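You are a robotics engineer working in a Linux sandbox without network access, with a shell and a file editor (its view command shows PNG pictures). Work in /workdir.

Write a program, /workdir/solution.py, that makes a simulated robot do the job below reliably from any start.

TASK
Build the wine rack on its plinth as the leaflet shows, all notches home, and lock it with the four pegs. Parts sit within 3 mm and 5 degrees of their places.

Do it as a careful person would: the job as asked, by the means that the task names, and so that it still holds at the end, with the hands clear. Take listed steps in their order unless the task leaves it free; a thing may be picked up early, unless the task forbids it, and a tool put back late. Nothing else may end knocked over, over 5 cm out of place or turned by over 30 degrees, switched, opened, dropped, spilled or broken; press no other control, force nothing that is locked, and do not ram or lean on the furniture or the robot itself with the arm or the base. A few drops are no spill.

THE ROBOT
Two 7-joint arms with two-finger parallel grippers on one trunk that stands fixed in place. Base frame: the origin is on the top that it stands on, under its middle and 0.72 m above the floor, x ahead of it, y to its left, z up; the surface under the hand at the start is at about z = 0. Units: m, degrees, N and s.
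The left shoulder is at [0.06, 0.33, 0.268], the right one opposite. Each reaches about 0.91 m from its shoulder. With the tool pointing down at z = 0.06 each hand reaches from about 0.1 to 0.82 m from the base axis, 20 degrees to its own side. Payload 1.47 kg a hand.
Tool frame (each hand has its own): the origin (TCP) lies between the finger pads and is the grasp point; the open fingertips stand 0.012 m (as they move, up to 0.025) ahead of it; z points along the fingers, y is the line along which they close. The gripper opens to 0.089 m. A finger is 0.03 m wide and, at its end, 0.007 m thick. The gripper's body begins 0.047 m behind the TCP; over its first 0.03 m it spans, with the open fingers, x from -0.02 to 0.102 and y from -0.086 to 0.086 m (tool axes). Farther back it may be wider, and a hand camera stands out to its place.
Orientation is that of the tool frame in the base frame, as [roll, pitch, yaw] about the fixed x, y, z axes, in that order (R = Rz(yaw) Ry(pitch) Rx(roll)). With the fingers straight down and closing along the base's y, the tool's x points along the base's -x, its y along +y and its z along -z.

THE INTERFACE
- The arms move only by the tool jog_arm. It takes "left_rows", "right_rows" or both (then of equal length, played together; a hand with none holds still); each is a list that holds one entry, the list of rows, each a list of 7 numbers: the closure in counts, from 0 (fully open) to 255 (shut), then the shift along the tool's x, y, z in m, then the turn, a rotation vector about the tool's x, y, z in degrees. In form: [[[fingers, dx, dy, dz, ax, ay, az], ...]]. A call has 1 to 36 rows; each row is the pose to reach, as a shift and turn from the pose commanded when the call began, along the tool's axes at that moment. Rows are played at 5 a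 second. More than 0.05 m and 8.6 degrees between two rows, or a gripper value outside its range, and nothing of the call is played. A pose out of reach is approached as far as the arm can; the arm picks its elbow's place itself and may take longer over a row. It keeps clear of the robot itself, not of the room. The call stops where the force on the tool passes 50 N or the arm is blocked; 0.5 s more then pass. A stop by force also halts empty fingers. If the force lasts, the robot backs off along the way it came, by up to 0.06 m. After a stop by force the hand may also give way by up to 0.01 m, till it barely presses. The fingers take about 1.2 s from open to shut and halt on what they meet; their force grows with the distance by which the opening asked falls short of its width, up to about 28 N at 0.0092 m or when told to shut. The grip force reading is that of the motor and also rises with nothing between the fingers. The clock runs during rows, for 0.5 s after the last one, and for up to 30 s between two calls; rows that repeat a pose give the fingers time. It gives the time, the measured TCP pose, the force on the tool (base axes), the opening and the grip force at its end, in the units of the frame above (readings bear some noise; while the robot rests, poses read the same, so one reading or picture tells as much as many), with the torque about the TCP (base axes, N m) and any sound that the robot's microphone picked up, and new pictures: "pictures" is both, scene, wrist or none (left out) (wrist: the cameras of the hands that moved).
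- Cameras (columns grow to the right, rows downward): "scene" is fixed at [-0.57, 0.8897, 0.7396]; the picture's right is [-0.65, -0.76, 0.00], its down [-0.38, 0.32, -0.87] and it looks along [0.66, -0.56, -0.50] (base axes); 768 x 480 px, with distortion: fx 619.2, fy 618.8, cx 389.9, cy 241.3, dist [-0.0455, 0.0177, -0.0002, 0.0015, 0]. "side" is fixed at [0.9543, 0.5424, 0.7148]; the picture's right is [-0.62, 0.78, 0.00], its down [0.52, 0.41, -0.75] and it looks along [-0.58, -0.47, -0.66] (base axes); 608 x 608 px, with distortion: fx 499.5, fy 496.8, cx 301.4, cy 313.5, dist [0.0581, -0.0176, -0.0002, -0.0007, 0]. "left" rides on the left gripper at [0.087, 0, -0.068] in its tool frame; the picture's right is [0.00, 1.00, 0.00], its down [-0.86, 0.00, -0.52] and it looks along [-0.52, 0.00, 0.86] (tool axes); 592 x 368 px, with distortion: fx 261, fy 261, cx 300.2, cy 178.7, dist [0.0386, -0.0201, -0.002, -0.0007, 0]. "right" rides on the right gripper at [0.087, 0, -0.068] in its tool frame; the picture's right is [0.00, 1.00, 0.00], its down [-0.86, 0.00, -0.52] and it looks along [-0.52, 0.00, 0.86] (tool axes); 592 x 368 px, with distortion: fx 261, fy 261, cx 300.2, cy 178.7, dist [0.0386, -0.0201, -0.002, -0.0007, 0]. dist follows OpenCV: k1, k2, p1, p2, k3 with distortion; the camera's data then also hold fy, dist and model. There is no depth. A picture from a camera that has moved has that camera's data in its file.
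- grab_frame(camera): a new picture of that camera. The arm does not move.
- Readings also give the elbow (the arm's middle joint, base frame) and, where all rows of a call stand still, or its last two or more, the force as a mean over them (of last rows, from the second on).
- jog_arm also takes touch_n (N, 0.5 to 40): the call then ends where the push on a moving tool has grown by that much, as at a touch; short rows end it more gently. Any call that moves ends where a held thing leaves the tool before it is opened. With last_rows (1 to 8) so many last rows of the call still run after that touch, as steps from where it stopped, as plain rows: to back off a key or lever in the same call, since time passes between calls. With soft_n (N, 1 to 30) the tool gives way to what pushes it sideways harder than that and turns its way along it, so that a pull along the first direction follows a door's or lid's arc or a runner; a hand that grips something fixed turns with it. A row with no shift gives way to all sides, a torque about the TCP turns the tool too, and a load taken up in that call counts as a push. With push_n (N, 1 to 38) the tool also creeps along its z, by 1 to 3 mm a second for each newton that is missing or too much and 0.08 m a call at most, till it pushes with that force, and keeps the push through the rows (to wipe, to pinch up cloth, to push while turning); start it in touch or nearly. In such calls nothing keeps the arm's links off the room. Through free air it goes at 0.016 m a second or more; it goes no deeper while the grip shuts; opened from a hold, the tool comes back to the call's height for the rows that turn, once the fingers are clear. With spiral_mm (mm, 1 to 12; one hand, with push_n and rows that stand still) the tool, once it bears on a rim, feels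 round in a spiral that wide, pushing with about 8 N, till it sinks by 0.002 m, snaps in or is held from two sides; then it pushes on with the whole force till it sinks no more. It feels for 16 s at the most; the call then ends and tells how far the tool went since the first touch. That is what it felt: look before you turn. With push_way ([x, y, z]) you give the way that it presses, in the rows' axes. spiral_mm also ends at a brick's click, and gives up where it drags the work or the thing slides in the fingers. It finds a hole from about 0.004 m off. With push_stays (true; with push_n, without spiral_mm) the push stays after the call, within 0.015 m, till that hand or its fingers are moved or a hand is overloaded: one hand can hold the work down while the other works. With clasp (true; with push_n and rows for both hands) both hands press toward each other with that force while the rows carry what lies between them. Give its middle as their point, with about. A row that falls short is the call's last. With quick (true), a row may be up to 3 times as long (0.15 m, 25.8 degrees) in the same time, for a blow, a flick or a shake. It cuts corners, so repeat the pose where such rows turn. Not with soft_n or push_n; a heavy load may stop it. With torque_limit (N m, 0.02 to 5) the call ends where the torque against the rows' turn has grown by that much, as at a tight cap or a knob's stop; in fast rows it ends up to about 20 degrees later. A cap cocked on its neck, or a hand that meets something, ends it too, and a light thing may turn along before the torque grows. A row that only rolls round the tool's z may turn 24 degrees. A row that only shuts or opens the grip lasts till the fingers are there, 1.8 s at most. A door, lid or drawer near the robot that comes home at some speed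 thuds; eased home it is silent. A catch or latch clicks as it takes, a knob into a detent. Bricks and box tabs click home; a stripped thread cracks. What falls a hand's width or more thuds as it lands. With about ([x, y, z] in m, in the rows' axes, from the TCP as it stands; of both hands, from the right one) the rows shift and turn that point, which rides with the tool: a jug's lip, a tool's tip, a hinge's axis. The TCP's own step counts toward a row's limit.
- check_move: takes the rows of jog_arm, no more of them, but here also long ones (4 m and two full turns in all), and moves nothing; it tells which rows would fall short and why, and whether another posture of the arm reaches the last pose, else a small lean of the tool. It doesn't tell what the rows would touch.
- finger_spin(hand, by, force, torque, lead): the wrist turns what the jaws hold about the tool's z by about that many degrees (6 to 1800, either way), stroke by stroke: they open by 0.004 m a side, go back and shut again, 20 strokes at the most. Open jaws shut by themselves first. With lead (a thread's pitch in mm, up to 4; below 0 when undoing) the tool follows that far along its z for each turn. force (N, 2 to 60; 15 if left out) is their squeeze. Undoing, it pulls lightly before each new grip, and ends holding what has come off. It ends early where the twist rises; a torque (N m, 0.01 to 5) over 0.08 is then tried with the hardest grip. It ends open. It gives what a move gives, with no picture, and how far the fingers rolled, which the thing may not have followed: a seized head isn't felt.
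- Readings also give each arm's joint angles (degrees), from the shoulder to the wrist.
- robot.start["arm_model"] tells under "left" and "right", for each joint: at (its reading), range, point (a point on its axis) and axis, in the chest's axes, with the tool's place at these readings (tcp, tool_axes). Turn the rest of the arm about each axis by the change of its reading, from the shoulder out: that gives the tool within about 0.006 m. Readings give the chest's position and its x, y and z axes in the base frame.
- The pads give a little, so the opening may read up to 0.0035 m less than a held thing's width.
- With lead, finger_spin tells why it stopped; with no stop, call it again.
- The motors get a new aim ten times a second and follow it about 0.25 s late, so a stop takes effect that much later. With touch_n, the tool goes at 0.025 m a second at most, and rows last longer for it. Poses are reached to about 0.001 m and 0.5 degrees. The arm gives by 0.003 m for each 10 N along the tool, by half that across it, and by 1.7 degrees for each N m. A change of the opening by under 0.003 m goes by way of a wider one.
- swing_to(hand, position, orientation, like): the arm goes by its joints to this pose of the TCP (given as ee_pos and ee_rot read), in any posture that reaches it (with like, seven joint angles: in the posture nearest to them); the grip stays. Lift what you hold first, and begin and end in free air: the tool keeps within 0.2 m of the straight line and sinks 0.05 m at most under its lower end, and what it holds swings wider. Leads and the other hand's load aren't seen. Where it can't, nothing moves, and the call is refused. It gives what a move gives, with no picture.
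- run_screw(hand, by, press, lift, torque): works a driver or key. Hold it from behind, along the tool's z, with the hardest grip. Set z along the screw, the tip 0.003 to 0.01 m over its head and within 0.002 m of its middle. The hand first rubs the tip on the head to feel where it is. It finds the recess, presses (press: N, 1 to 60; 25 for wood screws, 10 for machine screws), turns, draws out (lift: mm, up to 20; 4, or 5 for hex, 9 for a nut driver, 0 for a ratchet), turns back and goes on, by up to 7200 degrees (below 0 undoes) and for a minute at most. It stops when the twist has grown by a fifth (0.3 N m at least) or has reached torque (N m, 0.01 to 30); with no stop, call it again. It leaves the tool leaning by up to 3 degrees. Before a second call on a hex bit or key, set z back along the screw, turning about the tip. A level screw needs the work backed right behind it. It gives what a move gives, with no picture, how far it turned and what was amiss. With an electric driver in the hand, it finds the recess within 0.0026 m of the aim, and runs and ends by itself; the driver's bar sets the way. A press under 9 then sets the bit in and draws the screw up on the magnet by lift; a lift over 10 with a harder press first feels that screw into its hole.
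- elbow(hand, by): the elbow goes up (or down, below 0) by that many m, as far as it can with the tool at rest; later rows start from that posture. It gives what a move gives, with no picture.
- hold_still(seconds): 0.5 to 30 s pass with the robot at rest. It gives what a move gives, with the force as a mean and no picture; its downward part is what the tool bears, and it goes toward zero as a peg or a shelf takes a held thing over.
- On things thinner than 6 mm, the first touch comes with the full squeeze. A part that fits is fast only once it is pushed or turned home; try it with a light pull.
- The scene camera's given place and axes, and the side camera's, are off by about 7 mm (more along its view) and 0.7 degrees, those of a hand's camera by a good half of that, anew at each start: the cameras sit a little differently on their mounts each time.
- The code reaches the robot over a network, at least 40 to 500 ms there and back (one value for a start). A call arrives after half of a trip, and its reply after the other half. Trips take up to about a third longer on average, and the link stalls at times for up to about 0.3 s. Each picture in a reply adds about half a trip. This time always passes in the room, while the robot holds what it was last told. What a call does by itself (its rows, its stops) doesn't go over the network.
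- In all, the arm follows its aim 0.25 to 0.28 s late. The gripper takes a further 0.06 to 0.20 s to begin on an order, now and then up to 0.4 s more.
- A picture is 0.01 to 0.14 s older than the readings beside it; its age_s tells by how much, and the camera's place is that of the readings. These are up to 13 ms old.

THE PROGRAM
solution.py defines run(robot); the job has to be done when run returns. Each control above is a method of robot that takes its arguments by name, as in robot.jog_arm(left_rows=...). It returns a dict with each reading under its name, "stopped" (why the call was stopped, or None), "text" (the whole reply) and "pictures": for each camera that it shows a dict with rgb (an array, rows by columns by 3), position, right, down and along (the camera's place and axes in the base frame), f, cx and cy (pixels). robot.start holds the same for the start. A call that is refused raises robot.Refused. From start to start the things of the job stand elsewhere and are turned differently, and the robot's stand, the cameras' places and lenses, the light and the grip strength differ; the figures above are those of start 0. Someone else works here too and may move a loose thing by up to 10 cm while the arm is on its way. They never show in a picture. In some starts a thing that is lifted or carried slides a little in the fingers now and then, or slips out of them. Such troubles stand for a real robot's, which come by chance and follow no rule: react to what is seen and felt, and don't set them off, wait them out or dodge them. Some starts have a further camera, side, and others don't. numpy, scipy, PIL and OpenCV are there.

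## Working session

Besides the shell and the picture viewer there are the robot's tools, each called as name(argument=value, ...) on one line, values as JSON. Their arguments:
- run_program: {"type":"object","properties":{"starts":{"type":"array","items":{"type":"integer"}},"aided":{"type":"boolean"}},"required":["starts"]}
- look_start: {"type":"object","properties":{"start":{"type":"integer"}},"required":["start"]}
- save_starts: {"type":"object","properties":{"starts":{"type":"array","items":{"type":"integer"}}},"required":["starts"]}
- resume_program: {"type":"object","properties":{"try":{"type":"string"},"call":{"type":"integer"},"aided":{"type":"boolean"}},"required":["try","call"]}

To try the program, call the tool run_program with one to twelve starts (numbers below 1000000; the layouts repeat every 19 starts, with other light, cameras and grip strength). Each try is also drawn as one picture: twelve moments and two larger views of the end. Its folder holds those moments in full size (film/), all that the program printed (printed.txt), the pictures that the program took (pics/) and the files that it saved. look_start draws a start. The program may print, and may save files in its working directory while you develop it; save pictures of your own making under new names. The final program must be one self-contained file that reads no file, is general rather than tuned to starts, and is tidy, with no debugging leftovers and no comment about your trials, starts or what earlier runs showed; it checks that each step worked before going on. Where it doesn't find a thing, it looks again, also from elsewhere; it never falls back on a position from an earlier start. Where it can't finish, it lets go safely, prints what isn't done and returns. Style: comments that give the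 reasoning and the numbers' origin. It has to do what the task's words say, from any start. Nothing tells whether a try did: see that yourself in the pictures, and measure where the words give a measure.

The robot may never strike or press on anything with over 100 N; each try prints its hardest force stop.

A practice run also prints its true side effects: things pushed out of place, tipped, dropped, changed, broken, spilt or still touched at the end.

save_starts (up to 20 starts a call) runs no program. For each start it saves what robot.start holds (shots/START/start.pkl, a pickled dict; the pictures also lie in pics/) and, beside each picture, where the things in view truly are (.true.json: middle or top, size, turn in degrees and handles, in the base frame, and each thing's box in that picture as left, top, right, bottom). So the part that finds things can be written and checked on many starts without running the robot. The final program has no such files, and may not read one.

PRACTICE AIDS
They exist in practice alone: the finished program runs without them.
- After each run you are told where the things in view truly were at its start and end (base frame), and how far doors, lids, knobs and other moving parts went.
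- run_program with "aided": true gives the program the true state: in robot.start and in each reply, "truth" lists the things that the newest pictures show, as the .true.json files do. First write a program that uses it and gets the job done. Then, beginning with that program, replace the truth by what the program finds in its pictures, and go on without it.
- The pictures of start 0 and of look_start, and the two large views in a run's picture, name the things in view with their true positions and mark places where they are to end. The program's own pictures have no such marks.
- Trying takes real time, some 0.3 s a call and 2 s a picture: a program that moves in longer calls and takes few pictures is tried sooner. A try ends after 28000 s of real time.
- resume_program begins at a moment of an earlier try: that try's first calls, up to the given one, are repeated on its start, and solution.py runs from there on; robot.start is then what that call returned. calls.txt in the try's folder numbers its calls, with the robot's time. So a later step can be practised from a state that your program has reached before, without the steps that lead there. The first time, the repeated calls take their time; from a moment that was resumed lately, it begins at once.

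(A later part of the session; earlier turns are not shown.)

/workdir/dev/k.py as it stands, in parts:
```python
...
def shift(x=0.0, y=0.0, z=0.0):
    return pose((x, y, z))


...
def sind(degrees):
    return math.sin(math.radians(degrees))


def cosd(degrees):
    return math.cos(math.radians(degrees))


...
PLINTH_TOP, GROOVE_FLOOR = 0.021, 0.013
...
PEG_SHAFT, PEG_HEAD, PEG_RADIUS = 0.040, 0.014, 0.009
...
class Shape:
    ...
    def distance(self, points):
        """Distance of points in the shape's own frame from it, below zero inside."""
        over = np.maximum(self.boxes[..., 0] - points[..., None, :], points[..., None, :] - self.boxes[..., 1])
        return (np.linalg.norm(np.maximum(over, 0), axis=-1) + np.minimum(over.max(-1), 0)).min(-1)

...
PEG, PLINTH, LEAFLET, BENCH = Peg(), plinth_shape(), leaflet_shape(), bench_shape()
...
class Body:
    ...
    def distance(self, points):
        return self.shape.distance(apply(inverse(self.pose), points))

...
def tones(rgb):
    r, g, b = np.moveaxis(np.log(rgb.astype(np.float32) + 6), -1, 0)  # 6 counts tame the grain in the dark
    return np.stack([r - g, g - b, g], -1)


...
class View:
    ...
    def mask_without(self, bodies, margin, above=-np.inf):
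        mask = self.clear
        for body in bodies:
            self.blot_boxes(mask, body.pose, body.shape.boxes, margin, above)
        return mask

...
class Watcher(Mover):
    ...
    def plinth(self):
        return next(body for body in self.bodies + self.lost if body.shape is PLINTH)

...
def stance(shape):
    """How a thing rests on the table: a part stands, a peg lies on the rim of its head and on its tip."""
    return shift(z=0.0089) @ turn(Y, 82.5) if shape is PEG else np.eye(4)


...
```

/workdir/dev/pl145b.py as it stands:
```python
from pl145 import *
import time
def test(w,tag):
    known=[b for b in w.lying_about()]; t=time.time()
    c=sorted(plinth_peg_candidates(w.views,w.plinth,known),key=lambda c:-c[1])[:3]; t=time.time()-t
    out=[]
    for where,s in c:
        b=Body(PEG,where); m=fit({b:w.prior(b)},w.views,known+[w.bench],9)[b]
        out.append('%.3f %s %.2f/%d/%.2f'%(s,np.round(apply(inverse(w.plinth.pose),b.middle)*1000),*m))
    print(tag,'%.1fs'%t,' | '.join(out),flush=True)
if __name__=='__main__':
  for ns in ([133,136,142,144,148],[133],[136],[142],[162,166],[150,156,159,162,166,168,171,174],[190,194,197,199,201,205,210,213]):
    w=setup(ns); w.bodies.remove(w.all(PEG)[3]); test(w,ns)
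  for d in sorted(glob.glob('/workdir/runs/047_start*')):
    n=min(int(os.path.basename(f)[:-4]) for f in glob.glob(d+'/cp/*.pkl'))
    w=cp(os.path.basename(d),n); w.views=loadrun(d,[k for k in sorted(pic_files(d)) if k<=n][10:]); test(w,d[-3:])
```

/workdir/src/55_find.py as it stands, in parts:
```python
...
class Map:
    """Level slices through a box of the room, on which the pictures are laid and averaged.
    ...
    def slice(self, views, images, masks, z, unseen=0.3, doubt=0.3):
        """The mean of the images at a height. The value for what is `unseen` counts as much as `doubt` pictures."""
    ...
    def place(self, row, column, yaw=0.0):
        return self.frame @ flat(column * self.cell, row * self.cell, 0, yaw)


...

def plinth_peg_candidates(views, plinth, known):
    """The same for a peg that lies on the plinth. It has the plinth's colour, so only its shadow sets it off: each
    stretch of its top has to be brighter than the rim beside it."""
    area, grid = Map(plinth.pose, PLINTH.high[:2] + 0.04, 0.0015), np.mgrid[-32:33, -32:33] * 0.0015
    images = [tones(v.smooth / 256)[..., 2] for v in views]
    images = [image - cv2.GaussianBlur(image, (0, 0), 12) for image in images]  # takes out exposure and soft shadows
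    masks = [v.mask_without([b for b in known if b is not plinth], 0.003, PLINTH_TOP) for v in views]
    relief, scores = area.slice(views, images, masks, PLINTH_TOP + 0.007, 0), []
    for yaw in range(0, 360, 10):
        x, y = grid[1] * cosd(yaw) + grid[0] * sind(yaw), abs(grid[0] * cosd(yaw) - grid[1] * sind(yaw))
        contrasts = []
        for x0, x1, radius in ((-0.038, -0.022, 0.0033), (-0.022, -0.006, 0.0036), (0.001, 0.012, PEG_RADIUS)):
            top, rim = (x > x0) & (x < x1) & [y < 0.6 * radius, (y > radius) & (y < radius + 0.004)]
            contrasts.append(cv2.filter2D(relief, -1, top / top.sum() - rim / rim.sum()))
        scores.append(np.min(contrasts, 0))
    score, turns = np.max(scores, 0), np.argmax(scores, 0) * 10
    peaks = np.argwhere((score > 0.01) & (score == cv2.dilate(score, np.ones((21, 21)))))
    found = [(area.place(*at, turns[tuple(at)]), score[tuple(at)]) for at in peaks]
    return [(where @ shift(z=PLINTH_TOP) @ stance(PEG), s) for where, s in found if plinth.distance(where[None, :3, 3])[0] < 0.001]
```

```bash
cd /workdir; python3 - <<'E'
f='src/55_find.py'; s=open(f).read(); s=s[:s.index('def plinth_peg_candidates')]
s+='''def plinth_peg_candidates(views, plinth, known):
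    """The same for a peg that lies on the plinth. It has the plinth's colour, so only its shadow sets it off: each
    stretch of its top has to be brighter than the rim on either side."""
    area, grid = Map(plinth.pose, PLINTH.high[:2] + 0.04, 0.0015), np.mgrid[-28:29, -28:29] * 0.0015
    images = [tones(v.smooth / 256)[..., 2] for v in views]
    images = [image - cv2.GaussianBlur(image, (0, 0), 12) for image in images]  # takes out exposure and soft shadows
    masks = [v.mask_without([b for b in known if b is not plinth], 0.003, PLINTH_TOP) for v in views]
    relief, scores = area.slice(views, images, masks, PLINTH_TOP + 0.007, 0), []
    stretches = (-0.038, -0.022, 0.0033), (-0.022, -0.006, 0.0036), (0.001, 0.012, PEG_RADIUS)
    for yaw in range(0, 360, 6):
        x, y = grid[1] * cosd(yaw) + grid[0] * sind(yaw), grid[0] * cosd(yaw) - grid[1] * sind(yaw)
        contrasts = []
        for (x0, x1, radius), aside in itertools.product(stretches, (y, -y)):
            top, rim = (x > x0) & (x < x1) & [abs(y) < 0.6 * radius, (aside > radius) & (aside < radius + 0.004)]
            contrasts.append(cv2.filter2D(relief, -1, top / top.sum() - rim / rim.sum()))
        scores.append(np.min(contrasts, 0))
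    score, turns = np.max(scores, 0), np.argmax(scores, 0) * 6
    peaks = np.argwhere((score > 0.01) & (score == cv2.dilate(score, np.ones((21, 21)))))
    found = [(area.place(*at, turns[tuple(at)]), score[tuple(at)]) for at in peaks]
    return [(where @ shift(z=PLINTH_TOP) @ stance(PEG), s) for where, s in found if plinth.distance(where[None, :3, 3])[0] < 0.001]
'''
open(f,'w').write(s)
E
cat src/[0-8]*.py > dev/k.py; cd dev; python3 pl145b.py
```

```text
[133, 136, 142, 144, 148] 1.5s 0.191 [-41.   4.  24.] 0.56/252/0.53 | 0.065 [149.  95.  23.] 0.40/111/0.35 | 0.056 [-142.  -98.   24.] 0.39/117/0.26
[133] 1.3s 0.224 [-41.   4.  25.] 0.67/51/0.63 | 0.139 [-49.  96.  26.] 0.26/53/0.15 | 0.137 [-77.  94.  29.] 0.28/54/0.21
[136] 1.3s 0.074 [ -37. -105.   26.] 0.25/52/0.18 | 0.074 [ -32. -103.   25.] 0.29/52/0.23 | 0.074 [ -73. -104.   27.] 0.29/52/0.28
[142] 1.3s 0.123 [-44.   4.  25.] 0.67/38/0.64 | 0.107 [-12.  94.  29.] 0.30/50/0.28 | 0.107 [28. 95. 26.] 0.32/45/0.22
[162, 166] 1.3s 0.169 [-41.   2.  26.] 0.66/105/0.64 | 0.070 [131.  99.  26.] 0.38/98/0.26 | 0.066 [-47.  99.  28.] 0.34/103/0.19
[150, 156, 159, 162, 166, 168, 171, 174] 1.3s 0.112 [-41.   3.  29.] 0.59/210/0.59 | 0.083 [-47.  98.  21.] 0.36/176/0.24 | 0.080 [-62.  99.  22.] 0.33/193/0.22
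[190, 194, 197, 199, 201, 205, 210, 213] 1.4s 0.101 [160. -66.  23.] 0.32/178/0.28 | 0.100 [-41.   3.  29.] 0.60/252/0.56 | 0.099 [161. -65.  21.] 0.32/177/0.29
108 1.4s 0.082 [-130.  -98.   20.] 0.29/274/0.23 | 0.055 [ -46. -100.   21.] 0.30/202/0.15 | 0.055 [150.  95.  25.] 0.34/269/0.32
110 1.5s 0.193 [156.  43.  24.] 0.43/224/0.32 | 0.189 [156.  39.  23.] 0.44/224/0.30 | 0.180 [157.  70.  23.] 0.42/207/0.29
114 1.4s 0.069 [ 61. -99.  23.] 0.39/251/0.16 | 0.066 [ 15. -98.  20.] 0.34/262/0.18 | 0.066 [ -3. -98.  20.] 0.34/282/0.18
117 1.4s 0.074 [154. -76.  26.] 0.42/75/0.34 | 0.069 [144. -97.  23.] 0.35/111/0.27 | 0.061 [-136.   10.   21.] 0.26/379/0.13
119 1.5s 0.113 [-144.  -99.   23.] 0.32/281/0.21 | 0.112 [ 34. -98.  21.] 0.40/163/0.16 | 0.110 [-24. -99.  24.] 0.29/195/0.15
121 1.4s 0.082 [-131.  -98.   20.] 0.34/197/0.20 | 0.071 [158.  48.  27.] 0.31/415/0.21 | 0.062 [158.  43.  27.] 0.31/362/0.22
122 1.6s 0.119 [  -9. -100.   21.] 0.32/298/0.15 | 0.117 [ 41. -98.  21.] 0.35/294/0.19 | 0.117 [  7. -99.  23.] 0.31/322/0.16
125 2.4s 0.074 [171.  -9.  22.] 0.23/334/0.17 | 0.070 [171.   5.  22.] 0.21/392/0.13 | 0.057 [-143.   22.   31.] 0.41/239/0.28
126 1.9s 0.121 [ 2. 98. 21.] 0.39/235/0.22 | 0.120 [-47.  98.  21.] 0.35/283/0.21 | 0.116 [-43.  98.  20.] 0.35/287/0.22
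127 1.6s 0.082 [-130.  -99.   18.] 0.30/257/0.23 | 0.059 [-185.  -37.   19.] 0.19/403/0.17 | 0.051 [-150.  -98.   21.] 0.40/235/0.38
129 1.7s 0.119 [156.  36.  24.] 0.42/221/0.30 | 0.119 [160.  78.  22.] 0.45/176/0.39 | 0.082 [133.  98.  21.] 0.41/144/0.25
130 2.4s 0.090 [ -9. -99.  24.] 0.30/281/0.15 | 0.088 [-46. -98.  20.] 0.37/229/0.20 | 0.088 [-17. -98.  20.] 0.33/288/0.21
```

```bash
cd /workdir; ls; cmp solution.py dev/final_048.py && echo same; wc -l src/*.py; diff -r src src_048
```

```text
__pycache__
dev
dumptruth.py
pics
runs
shots
solution.py
src
src_018
src_022
src_027
src_028
src_029
src_038
src_044
src_046
src_047
src_048
start0
v
same
   106 src/10_math.py
    92 src/20_kin.py
   240 src/30_shapes.py
   428 src/40_motion.py
   342 src/50_sight.py
   232 src/55_find.py
   277 src/60_watch.py
   187 src/65_search.py
   407 src/70_plan.py
   305 src/80_work.py
   252 src/85_build.py
    12 src/90_run.py
  2880 total
diff -r src/55_find.py src_048/55_find.py
211,232d210
< 
< 
< def plinth_peg_candidates(views, plinth, known):
<     """The same for a peg that lies on the plinth. It has the plinth's colour, so only its shadow sets it off: each
<     stretch of its top has to be brighter than the rim on either side."""
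<     area, grid = Map(plinth.pose, PLINTH.high[:2] + 0.04, 0.0015), np.mgrid[-28:29, -28:29] * 0.0015
<     images = [tones(v.smooth / 256)[..., 2] for v in views]
<     images = [image - cv2.GaussianBlur(image, (0, 0), 12) for image in images]  # takes out exposure and soft shadows
<     masks = [v.mask_without([b for b in known if b is not plinth], 0.003, PLINTH_TOP) for v in views]
<     relief, scores = area.slice(views, images, masks, PLINTH_TOP + 0.007, 0), []
<     stretches = (-0.038, -0.022, 0.0033), (-0.022, -0.006, 0.0036), (0.001, 0.012, PEG_RADIUS)
<     for yaw in range(0, 360, 6):
<         x, y = grid[1] * cosd(yaw) + grid[0] * sind(yaw), grid[0] * cosd(yaw) - grid[1] * sind(yaw)
<         contrasts = []
<         for (x0, x1, radius), aside in itertools.product(stretches, (y, -y)):
<             top, rim = (x > x0) & (x < x1) & [abs(y) < 0.6 * radius, (aside > radius) & (aside < radius + 0.004)]
<             contrasts.append(cv2.filter2D(relief, -1, top / top.sum() - rim / rim.sum()))
<         scores.append(np.min(contrasts, 0))
<     score, turns = np.max(scores, 0), np.argmax(scores, 0) * 6
<     peaks = np.argwhere((score > 0.01) & (score == cv2.dilate(score, np.ones((21, 21)))))
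<     found = [(area.place(*at, turns[tuple(at)]), score[tuple(at)]) for at in peaks]
<     return [(where @ shift(z=PLINTH_TOP) @ stance(PEG), s) for where, s in found if plinth.distance(where[None, :3, 3])[0] < 0.001]
```

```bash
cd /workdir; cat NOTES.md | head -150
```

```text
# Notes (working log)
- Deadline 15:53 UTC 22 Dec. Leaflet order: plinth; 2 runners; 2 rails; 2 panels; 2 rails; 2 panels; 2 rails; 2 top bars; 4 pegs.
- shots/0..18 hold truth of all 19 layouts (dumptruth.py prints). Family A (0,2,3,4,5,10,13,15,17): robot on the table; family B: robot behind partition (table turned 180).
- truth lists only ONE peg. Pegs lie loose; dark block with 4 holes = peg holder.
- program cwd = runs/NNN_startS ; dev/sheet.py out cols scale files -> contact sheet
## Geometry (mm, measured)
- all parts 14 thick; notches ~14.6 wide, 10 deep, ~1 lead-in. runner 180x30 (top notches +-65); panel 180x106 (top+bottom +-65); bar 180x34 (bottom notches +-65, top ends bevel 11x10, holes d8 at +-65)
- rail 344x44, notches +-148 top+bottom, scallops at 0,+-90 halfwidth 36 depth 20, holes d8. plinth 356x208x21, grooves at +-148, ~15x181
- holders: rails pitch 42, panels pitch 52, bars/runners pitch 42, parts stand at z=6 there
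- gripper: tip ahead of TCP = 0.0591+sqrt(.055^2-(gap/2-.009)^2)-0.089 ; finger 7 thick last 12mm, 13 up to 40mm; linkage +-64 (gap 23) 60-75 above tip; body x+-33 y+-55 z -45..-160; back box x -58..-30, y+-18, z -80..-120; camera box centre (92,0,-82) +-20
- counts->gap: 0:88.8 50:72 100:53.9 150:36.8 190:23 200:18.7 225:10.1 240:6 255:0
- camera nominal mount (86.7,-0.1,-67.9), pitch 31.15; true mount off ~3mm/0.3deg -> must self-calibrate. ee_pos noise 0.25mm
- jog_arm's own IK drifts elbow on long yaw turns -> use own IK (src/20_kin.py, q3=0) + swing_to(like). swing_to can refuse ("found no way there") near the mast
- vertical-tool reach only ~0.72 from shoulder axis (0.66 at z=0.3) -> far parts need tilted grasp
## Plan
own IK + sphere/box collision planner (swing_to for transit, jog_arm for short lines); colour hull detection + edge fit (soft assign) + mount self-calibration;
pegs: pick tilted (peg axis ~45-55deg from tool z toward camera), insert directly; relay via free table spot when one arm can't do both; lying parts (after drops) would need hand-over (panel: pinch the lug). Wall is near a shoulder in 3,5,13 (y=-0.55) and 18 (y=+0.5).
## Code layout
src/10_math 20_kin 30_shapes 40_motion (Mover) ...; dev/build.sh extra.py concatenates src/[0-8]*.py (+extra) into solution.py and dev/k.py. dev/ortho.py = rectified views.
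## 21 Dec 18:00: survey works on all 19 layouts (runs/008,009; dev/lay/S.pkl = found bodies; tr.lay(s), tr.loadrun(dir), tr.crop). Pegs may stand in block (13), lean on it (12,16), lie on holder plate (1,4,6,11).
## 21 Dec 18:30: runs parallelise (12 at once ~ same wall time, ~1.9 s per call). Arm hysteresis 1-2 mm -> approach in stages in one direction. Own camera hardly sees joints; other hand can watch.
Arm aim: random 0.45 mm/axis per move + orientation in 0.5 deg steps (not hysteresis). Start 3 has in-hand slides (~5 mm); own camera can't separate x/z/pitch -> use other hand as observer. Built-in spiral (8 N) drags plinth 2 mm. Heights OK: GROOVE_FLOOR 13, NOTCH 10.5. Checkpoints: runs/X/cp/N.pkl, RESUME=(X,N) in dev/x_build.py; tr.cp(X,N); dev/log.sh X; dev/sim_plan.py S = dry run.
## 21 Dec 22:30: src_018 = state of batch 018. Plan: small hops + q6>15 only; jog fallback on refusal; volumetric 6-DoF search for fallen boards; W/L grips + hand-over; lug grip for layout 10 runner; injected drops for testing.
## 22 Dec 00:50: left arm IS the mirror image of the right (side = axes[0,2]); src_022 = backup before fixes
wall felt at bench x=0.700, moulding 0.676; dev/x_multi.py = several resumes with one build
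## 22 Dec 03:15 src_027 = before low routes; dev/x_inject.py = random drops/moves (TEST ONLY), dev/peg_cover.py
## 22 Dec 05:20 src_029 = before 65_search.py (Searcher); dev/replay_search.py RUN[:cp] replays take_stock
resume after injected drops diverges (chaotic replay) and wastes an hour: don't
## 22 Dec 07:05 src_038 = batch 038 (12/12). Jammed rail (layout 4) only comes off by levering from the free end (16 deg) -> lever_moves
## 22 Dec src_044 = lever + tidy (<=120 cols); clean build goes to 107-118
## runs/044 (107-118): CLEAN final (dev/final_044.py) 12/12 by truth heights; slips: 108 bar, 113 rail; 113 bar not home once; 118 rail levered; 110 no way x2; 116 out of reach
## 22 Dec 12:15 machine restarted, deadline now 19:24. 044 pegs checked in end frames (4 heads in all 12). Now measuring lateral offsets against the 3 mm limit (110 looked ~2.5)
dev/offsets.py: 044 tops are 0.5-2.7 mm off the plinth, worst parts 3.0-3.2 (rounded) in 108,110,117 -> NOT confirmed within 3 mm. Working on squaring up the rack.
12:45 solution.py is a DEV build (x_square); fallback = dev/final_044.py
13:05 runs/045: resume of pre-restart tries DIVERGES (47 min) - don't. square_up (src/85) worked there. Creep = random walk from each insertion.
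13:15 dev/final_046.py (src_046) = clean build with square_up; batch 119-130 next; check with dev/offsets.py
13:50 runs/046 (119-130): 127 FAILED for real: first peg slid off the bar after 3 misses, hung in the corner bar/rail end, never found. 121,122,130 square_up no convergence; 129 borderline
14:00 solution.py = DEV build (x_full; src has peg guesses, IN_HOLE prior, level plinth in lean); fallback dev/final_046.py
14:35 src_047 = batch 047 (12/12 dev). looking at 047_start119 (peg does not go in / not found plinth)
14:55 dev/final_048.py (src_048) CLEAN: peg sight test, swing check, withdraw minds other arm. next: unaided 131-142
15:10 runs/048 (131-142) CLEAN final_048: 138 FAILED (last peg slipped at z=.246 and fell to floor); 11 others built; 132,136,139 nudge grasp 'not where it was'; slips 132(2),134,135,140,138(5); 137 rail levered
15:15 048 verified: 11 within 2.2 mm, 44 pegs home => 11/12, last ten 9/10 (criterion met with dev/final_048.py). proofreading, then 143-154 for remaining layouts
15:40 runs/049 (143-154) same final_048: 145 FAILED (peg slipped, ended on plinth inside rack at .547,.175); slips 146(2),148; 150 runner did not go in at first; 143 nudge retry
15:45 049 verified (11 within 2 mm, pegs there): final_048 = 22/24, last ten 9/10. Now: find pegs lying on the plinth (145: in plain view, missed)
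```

```bash
cd /workdir; cat src/55_find.py
```

```text
# ---------------------------------------------------------------- finding things from scratch

class Map:
    """Level slices through a box of the room, on which the pictures are laid and averaged.

    What really lies at a slice's height falls on the same place in all pictures; all else is smeared."""

    def __init__(self, frame, half, cell):
        self.cell, self.shape = cell, tuple(8 * math.ceil(h / cell / 4) for h in half[::-1])
        self.frame = frame @ shift(*((1 - np.array(self.shape[::-1])) * cell / 2))
        rows, columns = np.indices(np.array(self.shape) // 8 + 2) * 8 - 4.5
        self.coarse = np.stack([columns * cell, rows * cell, 0 * rows], -1)

    def slice(self, views, images, masks, z, unseen=0.3, doubt=0.3):
        """The mean of the images at a height. The value for what is `unseen` counts as much as `doubt` pictures."""
        total, count = np.full(self.shape, doubt * unseen, np.float32), np.full(self.shape, doubt, np.float32)
        for view, image, mask in zip(views, images, masks):
            pixels = view.project(self.coarse + z * Z, self.frame)[0].astype(np.float32)
            pixels = np.ascontiguousarray(cv2.resize(pixels, None, fx=8, fy=8)[8:-8, 8:-8])
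            seen = cv2.remap(mask, pixels, None, cv2.INTER_NEAREST)
            total += seen * cv2.remap(image, pixels, None, cv2.INTER_LINEAR)
            count += seen
        return total / count

    def place(self, row, column, yaw=0.0):
        return self.frame @ flat(column * self.cell, row * self.cell, 0, yaw)


def rim_probes(shape, cell):
    """Pairs of points just inside and outside a thing's rim as seen from above, at the height of its top there."""
    if shape is LEAFLET:  # its rim is that of the slanted board
        rim = [(s * 0.2115, h, s, 0) for s in (-1, 1) for h in np.linspace(0.02, 0.285, 10)]
        rim += [(x, 0.1525 + s * 0.1525, 0, s) for s in (-1, 1) for x in np.linspace(-0.19, 0.19, 12)]
        points, outward = np.moveaxis(np.reshape(rim, (-1, 2, 2)) @ np.array([X, LEAFLET_UP]), 1, 0)
        return points - 0.012 * outward, points + 0.018 * outward
    lows, highs, low, high = shape.boxes[..., 0], shape.boxes[..., 1], shape.low[:2], shape.high[:2]
    inner, outer = [], []
    for axis, side in itertools.product((0, 1), (-1, 1)):
        length = (high - low)[1 - axis]
        for along in np.linspace(-1, 1, round(math.sqrt(length / 0.0004))) * (length / 2 - 1.6 * cell):
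            point, out = (low + high) / 2, side * np.eye(2)[axis]
            point[1 - axis] += along
            point += out * ((high - low) / 2 - 1.6 * cell)
            under = ((lows[:, :2] <= point) & (point <= highs[:, :2])).all(1)
            if under.any():
                inner.append((*point, highs[under, 2].max()))
                outer.append((*(point + out * 3.8 * cell), highs[under, 2].max()))
    return np.array(inner), np.array(outer)


def upright_candidates(shape, views, bench, known, count):
    """The likeliest poses of an upright thing on the bench, best first, with their scores (1 would be perfect)."""
    cell = {LEAFLET: 0.006, PLINTH: 0.005, **{holder: 0.004 for holder in HOLDERS}}.get(shape, 0.0025)
    inner, outer = rim_probes(shape, cell)
    middle = shape.middle * (1, 1, 0)
    probes = np.vstack([inner, outer]) - middle
    span = np.linalg.norm(probes[:, :2], axis=1).max()
    area = Map(bench, BENCH_HALF + span + 2 * cell, cell)
    raised = 0.003 * (shape in LAYERS)  # a part stands on the table or 6 mm higher, in a holder
    heights, level = np.unique(np.round((probes[:, 2] + raised) / (3 * cell)) * 3 * cell, return_inverse=True)
    images, masks = [v.lit(shape.colour) for v in views], [v.mask_without(known, 0.001) for v in views]
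    volume = np.array([area.slice(views, images, masks, z) for z in heights])
    likely = volume[np.unique(level[:len(inner)])].max(0) > (0.25 if shape in HOLDERS else 0.35)
    border = math.ceil(span / cell) + 1
    rows, columns = np.array(np.nonzero(likely[border:-border, border:-border])) + border
    starts, values = rows * area.shape[1] + columns, volume.ravel()
    best, best_yaw = np.zeros(len(rows)), np.zeros(len(rows))
    for yaw in np.arange(0, 360 if shape is LEAFLET else 180, math.degrees(2.4 * cell / span)):
        steps = np.round(apply(turn(Z, yaw), probes)[:, :2] / cell).astype(int)
        steps = (level * area.shape[0] + steps[:, 1]) * area.shape[1] + steps[:, 0]
        hopeful = np.flatnonzero(values.take(starts[:, None] + steps[:len(inner):6]).mean(1) > 0.3)
        found = values.take(starts[hopeful, None] + steps)
        score = found[:, :len(inner)].mean(1) - found[:, len(inner):].mean(1)
        better = hopeful[score > best[hopeful]]
        best[better], best_yaw[better] = score[score > best[hopeful]], yaw
    out = []
    while len(out) < count and len(best) and best.max() > 0.15:
        i = best.argmax()
        where = area.place(rows[i], columns[i], best_yaw[i])
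        out.append((shift(z=raised) @ where @ shift(*-middle), best[i]))
        local = apply(turn(Z, -best_yaw[i]), np.c_[columns - columns[i], rows - rows[i], 0 * rows] * cell)
        best[(abs(local[:, :2]) < abs(probes[:, :2]).max(0)).all(1)] = 0
    return out


def tumbled_candidates(shape, views, bench, known, random):
    """The likeliest poses of a part that may stand, lean or lie anyhow, best first, with their scores.

    A point in space speaks for the part where the pictures show its colour and no known thing explains that, and
    against it where one shows another colour. Random poses are then jogged toward the points that speak for it."""
    area = Map(bench, BENCH_HALF, 0.004)
    images, floors = [], []
    for view in views:
        floor, explained = expected(view, known, shape.colour)
        likely, fresh = view.colour(shape.colour), 1 - cv2.dilate(explained, np.ones((5, 5)))
        images.append(fresh * np.minimum(2 * likely, 1) - 2 * np.maximum(1 - 4 * likely, 0))
        floors.append(np.where(view.clear, floor, np.inf))
    top = 0.13 + max([PLINTH_TOP] + [b.pose[2, 3] + b.shape.high[2] for b in known if b.base])
    # One picture alone says little: the colour that it shows may be anywhere along the ray, even on the floor.
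    volume = np.array([area.slice(views, images, [np.uint8(floor < z) for floor in floors], z, -0.2, 1.5)
                       for z in np.arange(0, top, area.cell)])
    volume = np.pad(volume, 1, constant_values=-4)
    for body in known:  # nothing can be inside another thing
        relation = inverse(body.pose) @ area.frame @ shift(*[-area.cell] * 3)
        ends = apply(inverse(relation), box_corners(body.shape.bounds[None])[0])[:, ::-1] / area.cell
        block = tuple(map(slice, *np.clip([ends.min(0), ends.max(0) + 1], 0, volume.shape).astype(int)))
        if body.shape in KIT and body.shape is not LEAFLET:
            volume[block][body.shape.distance(apply(relation, np.mgrid[block].T[..., ::-1] * area.cell)).T < 0] = -4
    hot = np.argwhere(volume > 0.3)[:, ::-1] * area.cell
    if len(hot) < 100:
        return []
    probes = random.uniform(shape.low, shape.high, (600, 3))
    probes = probes[shape.distance(probes) < 0][:250] - shape.middle

    def score(centres, turns):
        cells = (centres[:, None] + probes @ turns.transpose(0, 2, 1)) / area.cell + 0.5
        return volume.take(np.ravel_multi_index(cells.astype(int).T[::-1], volume.shape, "clip")).mean(0)

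    a, b = hot[random.integers(len(hot), size=(2, 40000))]
    pairs = np.flatnonzero(abs(np.linalg.norm(b - a, axis=1) / shape.high[0] - 1.2) < 0.8)[:6000]
    along = unit(b - a)[pairs]
    across = unit(np.cross(along, random.normal(size=along.shape)))
    centres, turns = (a + b)[pairs] / 2, np.stack([along, across, np.cross(along, across)], -1)
    scores = score(centres, turns)
    for number in range(90):  # ever fewer poses take ever smaller steps, in the ways that the shape leaves unsure
        keep = np.argsort(-scores)[:max(300, int(2000 * 0.94 ** number))]
        centres, turns, scores = centres[keep], turns[keep], scores[keep]
        steps = random.normal(size=(len(keep), 6)) * (random.random((len(keep), 6)) < 0.4) * 0.98 ** number
        steps *= np.r_[0.02, 0.005, 0.008, 0.012 / shape.high[2], 0.02 / shape.high[0], 0.008 / shape.high[0]]
        jogged = (centres + np.einsum("nij,nj->ni", turns, steps[:, :3]),
                  turns @ Rotation.from_rotvec(steps[:, 3:]).as_matrix())
        found = score(*jogged)
        better = found > scores
        centres[better], turns[better], scores[better] = jogged[0][better], jogged[1][better], found[better]
    out, taken = [], np.empty((0, len(probes), 3))
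    for i in np.argsort(-scores):
        where = area.frame @ pose(centres[i] - area.cell, turns[i])
        if len(out) < 40 and (np.linalg.norm(taken - apply(where, probes), axis=2).mean(1) > 0.005).all():
            taken = np.vstack([taken, apply_all([where, where @ turn(Z, 180)], probes)])  # both ends are alike
            out.append((where @ shift(*-shape.middle), scores[i]))
    return out


def find_bench(views):
    """The rectangle that holds the most table top and the least green or floor, turned so that green lies where
    the partition and the wall are."""
    area = Map(shift(0.45, 0, 0), (1.4, 1.4), 0.01)
    masks = [v.clear for v in views]
    green = area.slice(views, [v.colour("green") for v in views], masks, 0, 0)
    top = area.slice(views, [sum(v.colour(c) for c in ("table", "yellow", "red")) for v in views], masks, 0, 0)
    size, best = area.shape[0], (0, None)
    for yaw in range(0, 180, 2):
        turned = cv2.getRotationMatrix2D(((size - 1) / 2,) * 2, yaw, 1)
        sums = cv2.blur(cv2.warpAffine(top - 3 * green, turned, (size, size)), (131, 79))  # half the floor is pale
        _, score, _, at = cv2.minMaxLoc(sums)
        if score > best[0]:
            column, row = cv2.invertAffineTransform(turned) @ (*at, 1)
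            best = score, area.place(row, column, yaw)
    if best[0] < 0.25:
        return None
    beyond = np.array([(x, 0.44, 0) for x in np.linspace(-0.6, 0.6, 25)]
                      + [(0.72, y, 0) for y in np.linspace(-0.35, 0.35, 15)])
    return max((best[1], best[1] @ turn(Z, 180)),
               key=lambda t: sample(green, apply(inverse(area.frame) @ t, beyond)[:, :2] / area.cell).mean())


def peg_candidates(views, bench, known):
    """The likeliest poses of pegs, best first, with their scores.

    They may lie, lean or stand on either end, so a head is sought first, as a yellow ball, and then the shaft's way."""
    area = Map(bench, BENCH_HALF + 0.02, 0.0025)
    images, heights = [v.colour("yellow") for v in views], np.arange(0.009, 0.056, 0.007)
    # A yellow thing, or the leaflet's drawing of one, misleads from any height; others hide only what is lower.
    alike = [b for b in known if b.shape.colour == "yellow" or b.shape is LEAFLET]
    masks = [v.mask_without(alike, 0.002) & [v.mask_without(known, 0, z + 0.002) for z in heights] for v in views]
    radius = np.hypot(*np.mgrid[-7:8, -7:8]) * area.cell
    disc, ring = radius < 0.0075, (radius > 0.0125) & (radius < 0.0175)
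    kernel = (disc / disc.sum() - ring / ring.sum()).astype(np.float32)
    heads = np.array([cv2.filter2D(area.slice(views, images, level, z, 0.1), -1, kernel)
                      for z, level in zip(heights, zip(*masks))])
    score = heads.max(0)
    peaks = np.argwhere((score > 0.25) & (score == cv2.dilate(score, np.ones((9, 9)))))
    ways = np.array([(math.cos(a) * math.cos(b), math.sin(a) * math.cos(b), math.sin(b))
                     for b in np.radians(np.arange(-88, 89, 8)) for a in np.arange(0, 6.28, 0.12 / math.cos(b))])
    out = []
    for row, column in sorted(peaks, key=lambda at: -score[tuple(at)])[:16]:
        head = apply(area.place(row, column), heights[heads[:, row, column].argmax()] * Z)
        if any(body.distance(head[None])[0] < 0.002 for body in known):
            continue
        shafts = head + ways[:, None] * np.linspace(0.014, 0.042, 8)[:, None]
        total, count, level = 0.0, 0.6, abs(shafts[..., 2:] - heights).argmin(-1)
        for view, image, mask in zip(views, images, masks):
            pixels, (middle, depth) = view.project(shafts)[0], view.project(head[None])
            columns, rows = np.moveaxis(pixels + 0.5, -1, 0).astype(int)
            seen = mask.take(np.ravel_multi_index((level, rows, columns), mask.shape, "clip"))
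            seen = seen * (np.linalg.norm(pixels - middle, axis=-1) > 0.011 * view.focal[0] / depth)
            total, count = total + seen * sample(image, pixels), count + seen
        merit = (total / count).mean(1) - 20 * np.maximum(-0.002 - shafts[:, -1, 2], 0)  # no tip under the table
        for body in known:
            if body.distance(head[None])[0] < 0.045:
                inside = body.distance(shafts).min(1) < -0.003
                standing = (ways[:, 2] < -0.99) * (body.shape is BLOCK)  # in a hole of the block, with its shaft unseen
                merit = np.where(inside, 0.6 * standing, merit)
        way = ways[merit.argmax()]
        across = unit(np.cross(Z, way))
        where = pose(head + 0.0065 * way, np.c_[across, np.cross(-way, across), -way])
        out.append((where, min(merit.max(), score[row, column])))
    return sorted(out, key=lambda item: -item[1])


def plinth_peg_candidates(views, plinth, known):
    """The same for a peg that lies on the plinth. It has the plinth's colour, so only its shadow sets it off: each
    stretch of its top has to be brighter than the rim on either side."""
    area, grid = Map(plinth.pose, PLINTH.high[:2] + 0.04, 0.0015), np.mgrid[-28:29, -28:29] * 0.0015
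    images = [tones(v.smooth / 256)[..., 2] for v in views]
    images = [image - cv2.GaussianBlur(image, (0, 0), 12) for image in images]  # takes out exposure and soft shadows
    masks = [v.mask_without([b for b in known if b is not plinth], 0.003, PLINTH_TOP) for v in views]
    relief, scores = area.slice(views, images, masks, PLINTH_TOP + 0.007, 0), []
    stretches = (-0.038, -0.022, 0.0033), (-0.022, -0.006, 0.0036), (0.001, 0.012, PEG_RADIUS)
    for yaw in range(0, 360, 6):
        x, y = grid[1] * cosd(yaw) + grid[0] * sind(yaw), grid[0] * cosd(yaw) - grid[1] * sind(yaw)
        contrasts = []
        for (x0, x1, radius), aside in itertools.product(stretches, (y, -y)):
            top, rim = (x > x0) & (x < x1) & [abs(y) < 0.6 * radius, (aside > radius) & (aside < radius + 0.004)]
            contrasts.append(cv2.filter2D(relief, -1, top / top.sum() - rim / rim.sum()))
        scores.append(np.min(contrasts, 0))
    score, turns = np.max(scores, 0), np.argmax(scores, 0) * 6
    peaks = np.argwhere((score > 0.01) & (score == cv2.dilate(score, np.ones((21, 21)))))
    found = [(area.place(*at, turns[tuple(at)]), score[tuple(at)]) for at in peaks]
    return [(where @ shift(z=PLINTH_TOP) @ stance(PEG), s) for where, s in found if plinth.distance(where[None, :3, 3])[0] < 0.001]
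```

```bash
cd /workdir; cat src/60_watch.py
```

```text
# ---------------------------------------------------------------- looking about

FLAT = play(15, 15, 0.2, 0.1, 0.1, 5)  # a thing that lies flat on the table
PROPPED = play(10, 10, 3, 1.5, 2.5, 4)  # a part, which may rest on a holder with one end
ROLLED = play(5, 5, 5, 15, 15, 1)  # a peg that lies or leans
IN_HOLE = play(5, 5, 5, 1, 1, 1)  # a peg that stands in the block
ANYHOW = play(8, 8, 8, 8, 4, 4)  # a part that has fallen
SEATED = play(0.4, 0.4, 0.3, 0.4, 0.1, 0.2)  # a part in the rack, as far as the play in the notches allows
KIT = {LEAFLET: 1, PLINTH: 1, PANEL: 4, RAIL: 6, RUNNER: 2, BAR: 2, BLOCK: 1, **dict.fromkeys(HOLDERS, 1), PEG: 4}


def resting(body):
    """Weights for seeing once more a thing whose height and lean are known."""
    return about(play(10, 10, 0.5, 0.5, 0.5, 5), pose(rotation=body.pose[:3, :3]))


def beyond_doubt(match):
    """Whether a fit shows a thing that might as well be elsewhere. Wrong poses get a share of up to 0.5."""
    return match.share > 0.55 and match.weakest > 0.4 and match.count >= 80


class Watcher(Mover):
    """Takes pictures with the hands' cameras and keeps the list of bodies true to them."""

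    def __init__(self, robot):
        super().__init__(robot)
        self.cameras = {h: Camera() for h in HANDS}
        self.views = []  # those taken since a thing was last moved
        self.bench = None
        self.rounds = 0  # of pictures over the whole bench

    def all(self, shape):
        return [body for body in self.bodies if body.shape is shape]

    @property
    def plinth(self):
        return next(body for body in self.bodies + self.lost if body.shape is PLINTH)

    @contextlib.contextmanager
    def keeping_off(self, where, boxes):
        """Adds a body that no picture shows, to keep the arms off places where unknown things may be."""
        unseen = Body(Shape("unseen", None, [], boxes), where)
        self.bodies.append(unseen)
        try:
            yield unseen
        finally:
            self.bodies.remove(unseen)

    def look(self, hand):
        picture = self.robot.grab_frame(camera=hand)["pictures"][hand]
        behind_wrist = (self.arm_balls[hand][1] < 4).sum()
        centres, radii, _ = self.balls(other(hand), self.joints(other(hand)))
        balls = np.vstack([self.trunk, np.c_[centres[0], radii], self.balls_now(hand)[:behind_wrist]])
        view = View(picture, self.cameras[hand], self.tool(hand), self.gap(hand), balls)
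        self.views.append(view)
        for holder, load in self.held.items():
            if load:
                load[0].pose = (view.tool if holder == hand else self.tool(holder)) @ load[1]
        return view

    def visible(self):
        return [body for body in self.bodies if body.shape.colour]

    def best_fit(self, body, starts, views, weights, reach, alone=False):
        """Fits a body from several poses, till one fit is plainly right, and leaves it at the best."""
        best = None
        for start in starts:
            body.pose = start
            match = fit({body: (start, weights)}, views, self.visible(), reach, alone=alone)[body]
            merit = match.share + 0.3 * match.weakest - 8 / (match.count + 1)  # a few marks find edges anywhere
            if best is None or merit > best[0]:
                best = merit, match, body.pose
            if match.share > 0.66 and match.weakest > 0.55 and match.count > 50:
                break
        _, match, body.pose = best
        return match

    def measure(self, body, views, weights, reach=6, guesses=(), alone=False):
        """Fits a body to fresh views, from where it should be and from any other guesses at its pose.

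        Returns whether they show it near one of these, or None if too little of it is in sight to tell."""
        before = body.pose
        match = self.best_fit(body, [before, *guesses], views, weights, reach, alone)
        self.note("  measure", body.shape.name, *match, inverse(before) @ body.pose)
        seen = None if match.count < 15 else bool(match.share > 0.42 and match.weakest > 0.25)  # good: 0.6 and 0.45
        if not seen:
            body.pose = before
        return seen

    def viewpoints(self, hand, points, sights, skip):
        """Postures with a free sight on some points, whose middle then lies 10 degrees over the picture's, clear of
        the fingers. A sight is the heading and the tilt of the view, a turn of the picture, and a distance."""
        mount, middle = self.cameras[hand].mount, np.mean(points, 0)
        lean = math.degrees(math.asin(-mount[0, 2])) - 10
        for heading, tilt, roll, distance in sights:
            slant = turn(Z, heading) @ turn(Y, -tilt) @ turn(Z, roll)
            tool = slant @ DOWN @ turn(Y, lean)
            eye = middle + distance * slant[:3, 2]
            tool[:3, 3] = eye - tool[:3, :3] @ mount[:3, 3]
            q = self.arms[hand].posture(tool)
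            if q is None or abs(q[4]) > 100 or self.clearance(hand, q, load=self.held[hand])[0] < 0.025:
                continue
            lines = np.linspace(eye, points, 16)[:-2].reshape(-1, 3)
            gaps = [body.distance(lines).min() for body in self.bodies if body.shape.colour and body not in skip]
            if min(*gaps, between_balls(lines[None], np.zeros(len(lines)), self.trunk)[0]) > 0.008:
                yield q, eye

    def look_at(self, point, distance, roll=0, tilts=(0, 20, 35, 50), hands=None, skip=(), headings=None):
        """A view of a point from about that far, by the nearer hand if it can; None if there is no way."""
        for hand in hands or sorted(HANDS, key=lambda h: np.linalg.norm(point - self.arms[h].shoulder)):
            outward = math.degrees(math.atan2(*(point - self.arms[hand].shoulder)[1::-1]))
            bearings = np.subtract(headings, outward) if headings else (0, 50, -50, 100, -100)
            sights = [(outward + bearing, tilt, roll + more - bearing, distance) for tilt in tilts
                      for bearing in (bearings if tilt else (0,)) for more in (0, 40, -40, 80, -80, 180)]
            for q, eye in itertools.islice(self.viewpoints(hand, point[None], sights, skip), 3):
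                with contextlib.suppress(Blocked):
                    self.go(hand, q, sight=np.c_[np.linspace(eye, point, 5)[:4], np.linspace(0.05, 0.4 * distance, 4)])
                    return self.look(hand)
        return None

    def lookouts(self, hand, points, normal, postures):
        """Postures from which the other hand can watch some points along a normal while this one goes through some
        postures. A hand's own camera looks along what it holds and can't tell a slide from a tilt; from the side,
        both show."""
        watcher, heading = other(hand), math.degrees(math.atan2(normal[1], normal[0]))
        centres, radii, on_arm = self.balls(hand, postures, load=self.held[hand])
        swept = np.c_[centres.reshape(-1, 3), np.tile(radii, len(centres))]
        arm = np.c_[centres[0], radii][:on_arm]
        options = itertools.product((0, 22, -22, 40, -40, 55, -55), (62, 50, 74, 38), (0, 90, -90, 180),
                                    (0.27, 0.35, 0.46, 0.6))
        options = sorted(options,  # best: square on, nearly level, upright and near
                         key=lambda o: (o[0] / 35) ** 2 + ((o[1] - 62) / 22) ** 2 + abs(o[2]) / 400 + o[3] / 0.1)
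        sights = [(heading + side + o[0], *o[1:]) for o in options for side in (0, 180)]
        (load, in_hand), tool = self.held[hand], self.arms[hand].forward(postures[0])[0]
        for q, eye in self.viewpoints(watcher, points, sights, [load] + [body for body in self.bodies if body.base]):
            if load.shape is PEG:  # it is so small that the hand which holds it may hide all of its shaft
                line = np.linspace(apply(inverse(tool), eye), apply(in_hand, -0.03 * Z), 60)
                if between_balls(line[None], np.zeros(60), hand_balls(self.gap(hand)))[0] < 0.005:
                    continue
            lines = np.linspace(eye, points, 12).reshape(1, -1, 3)
            if between_balls(*self.balls(watcher, q)[:2], swept)[0] > 0.04:
                if between_balls(lines, np.zeros(lines.shape[1]), arm)[0] > 0.01:
                    yield q

    # ---- the first survey

    def find_room(self):
        """Finds the bench, and with it the wall. Till then the hands only rise, draw in and turn where they are."""
        for hand in HANDS:
            rise = max(0.32 - self.tool(hand)[2, 3], 0.005)  # the leaflet is 0.265 m tall
            self.slide(hand, rise * Z, gap=OPEN, pace=0.04)
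            out = (self.tool(hand)[:3, 3] - self.arms[hand].shoulder) * (1, 1, 0)
            inward = -unit(out) * max(np.linalg.norm(out) - 0.48, 0)  # farther out, not every turn can be reached
            self.slide(hand, inward + (0.42 - self.tool(hand)[2, 3]) * Z, pace=0.04)
            self.look(hand)
        for lean in (0, -25):  # the second round looks farther out
            for hand in HANDS:
                centre, arm = self.tool(hand)[:3, 3], self.arms[hand]
                postures = [arm.posture(flat(*centre, yaw) @ DOWN @ turn(Y, lean), self.joints(hand))
                            for yaw in (180, 90, -90, 0)]
                postures = sorted((q for q in postures if q is not None),
                                  key=lambda q: q[6] * -np.sign(self.joints(hand)[6]))
                for q in postures:
                    if self.clearance(hand, self.steps(self.joints(hand), q), idle=True).min() > 0.01:
                        self._swing(hand, self.joints(hand), q)
                        self.look(hand)
            for camera in self.cameras.values():
                camera.learn_table([view for view in self.views if view.camera is camera])
            where = find_bench(self.views)
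            if where is not None:
                self.bench = Body(BENCH, where)
                fit({self.bench: (where, FLAT)}, self.views, [], 12)
                self.bodies.append(self.bench)
                return
        raise Trouble("the bench was not found")

    def scan(self):
        """Pictures of the whole bench from about 0.42 m; each round takes them from other places and sides."""
        number, self.rounds = self.rounds, self.rounds + 1
        step = 0.09 * sind(125 * number)
        spots = [apply(self.bench.pose, (x + step, y * (-1) ** i + step / 2, 0))
                 for i, x in enumerate((-0.46, -0.16, 0.14, 0.44)) for y in (-0.19, 0.13)]
        for i, spot in enumerate(spots):
            self.look_at(spot, 0.44, (60, -60, 150)[(i + number) % (3 if number else 2)])

    def missing(self, shape):
        return KIT[shape] - len(self.all(shape))

    def prior(self, body):
        """The pose toward which a fit draws a thing that has just been found, and the weights of that pull."""
        (x, y, z), yaw = body.pose[:3, 3], yaw_of(body.pose)
        if body.shape not in PARTS:
            return flat(x, y, 0, yaw), FLAT
        if body.shape is not PEG:
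            return body.pose, PROPPED
        # A hole holds a peg upright, and hides the shaft that would show it. The holes are 14 mm in from the sides.
        under = np.array([(x, y, BLOCK.high[2] / 2)])
        if body.pose[2, 2] > 0.9 and any(block.distance(under)[0] < -0.008 for block in self.all(BLOCK)):
            return flat(x, y, z, yaw), IN_HOLE
        return body.pose, ROLLED

    def adopt(self, shape):
        """Adds the missing things of a kind that the latest views show. Returns places where more of them may be."""
        known = [b for b in self.lying_about() if shape is PEG or b.shape not in HOLDERS]
        if shape is PEG:
            found = peg_candidates(self.views, self.bench.pose, known)
        else:
            found = upright_candidates(shape, self.views, self.bench.pose, known, KIT[shape] + 2)
        if shape is HOLDERS[2] and self.all(PANEL):  # the panels hide most of their holder, so it is sought under them
            middle = np.mean([panel.middle for panel in self.all(PANEL)], 0)
            found.append((flat(*middle[:2], 0, yaw_of(self.all(PANEL)[0].pose) + 90), 0.3))
        # Real things score 0.45 or more and 0.6 of their marks find an edge; holders are dark and mostly covered.
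        faint = shape in HOLDERS + (LEAFLET,)
        least_score, least_share = (0.2, 0.35) if faint else (0.35, 0.58 if shape is PEG else 0.45)
        leads = []
        for where, score in sorted(found, key=lambda c: -c[1]):
            body = Body(shape, where)
            if not self.missing(shape) or score < 0.2 or self.overlaps(body):
                continue
            if score >= least_score:
                first = shape is PLINTH and not any(camera.known for camera in self.cameras.values())
                reach = 5 if shape in LAYERS else 9
                share, count, _ = fit({body: self.prior(body)}, self.views, known + [self.bench], reach, first)[body]
                self.note("found", body, score, share, count)
                if share > least_share and count >= 30 and not self.overlaps(body):
                    lost = [b for b in self.lost if b.shape is shape]
                    if lost:  # it stays the same body, with what is known of it
                        nearest = min(lost, key=lambda b: np.linalg.norm(b.middle - body.middle))
                        nearest.pose, body = body.pose, nearest
                        self.lost.remove(body)
                    self.bodies.append(body)
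                    continue
            leads.append(body.middle)
        return leads

    def note(self, *what):
        pass

    def overlaps(self, body):
        """Whether the core of a body lies inside one that it could be mistaken for."""
        core = apply(body.pose, body.shape.balls[:, :3] if body.shape in LAYERS + (PEG,) else body.shape.boxes.mean(2))
        return any(b.distance(core).min() < (0 if b.shape is PEG else -0.002) for b in self.lying_about()
                   if b is not body and (b.shape.colour == "grey") == (body.shape.colour == "grey"))

    def lying_about(self):
        """The things on the bench that are in neither hand."""
        held = [load[0] for load in self.held.values() if load]
        return [b for b in self.bodies if b.shape in KIT and b not in held and b.base not in self.lost]

    def settle(self, views):
        """Fits all things and both cameras' mounts together."""
        return fit({body: self.prior(body) for body in self.visible()}, views, self.visible(), 5, cameras=True)

    def survey(self):
        """Finds every thing of the job. Till then the arms keep above the tallest there could be."""
        with self.keeping_off(np.eye(4), [(0.215, 2, -2, 2, -1, 0.275), (-2, 2, -2, 2, -1, 0.12)]):
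            self.find_room()
            while self.rounds < 3 and any(self.missing(shape) for shape in KIT if shape.colour != "grey"):
                self.scan()
                for shape in filter(self.missing, KIT):
                    self.adopt(shape)
                    if shape in (PLINTH, BLOCK) and self.all(PLINTH):
                        self.settle(self.views)
        if self.missing(LEAFLET) or self.missing(PLINTH):
            raise Trouble("the plinth or the leaflet was not found")
        # The mounts' turn and shift can only be told apart with near pictures too, taken from opposite sides.
        for hand in HANDS:
            ends = [apply(self.plinth.pose, (s * 0.12, 0, PLINTH_TOP)) for s in (-1, 1)]
            end = min(ends, key=lambda point: np.linalg.norm(point - self.arms[hand].shoulder))
            for roll, tilts in ((80, (0, 20, 35, 50)), (-100, (0, 20, 35, 50)), (180, (35, 50))):
                self.look_at(end, 0.21, roll, tilts, [hand])
        self.settle(self.views)
        for camera in self.cameras.values():
            camera.known = True
        self.lost = [Body(shape, self.plinth.pose) for shape in PARTS for _ in range(self.missing(shape))]
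```

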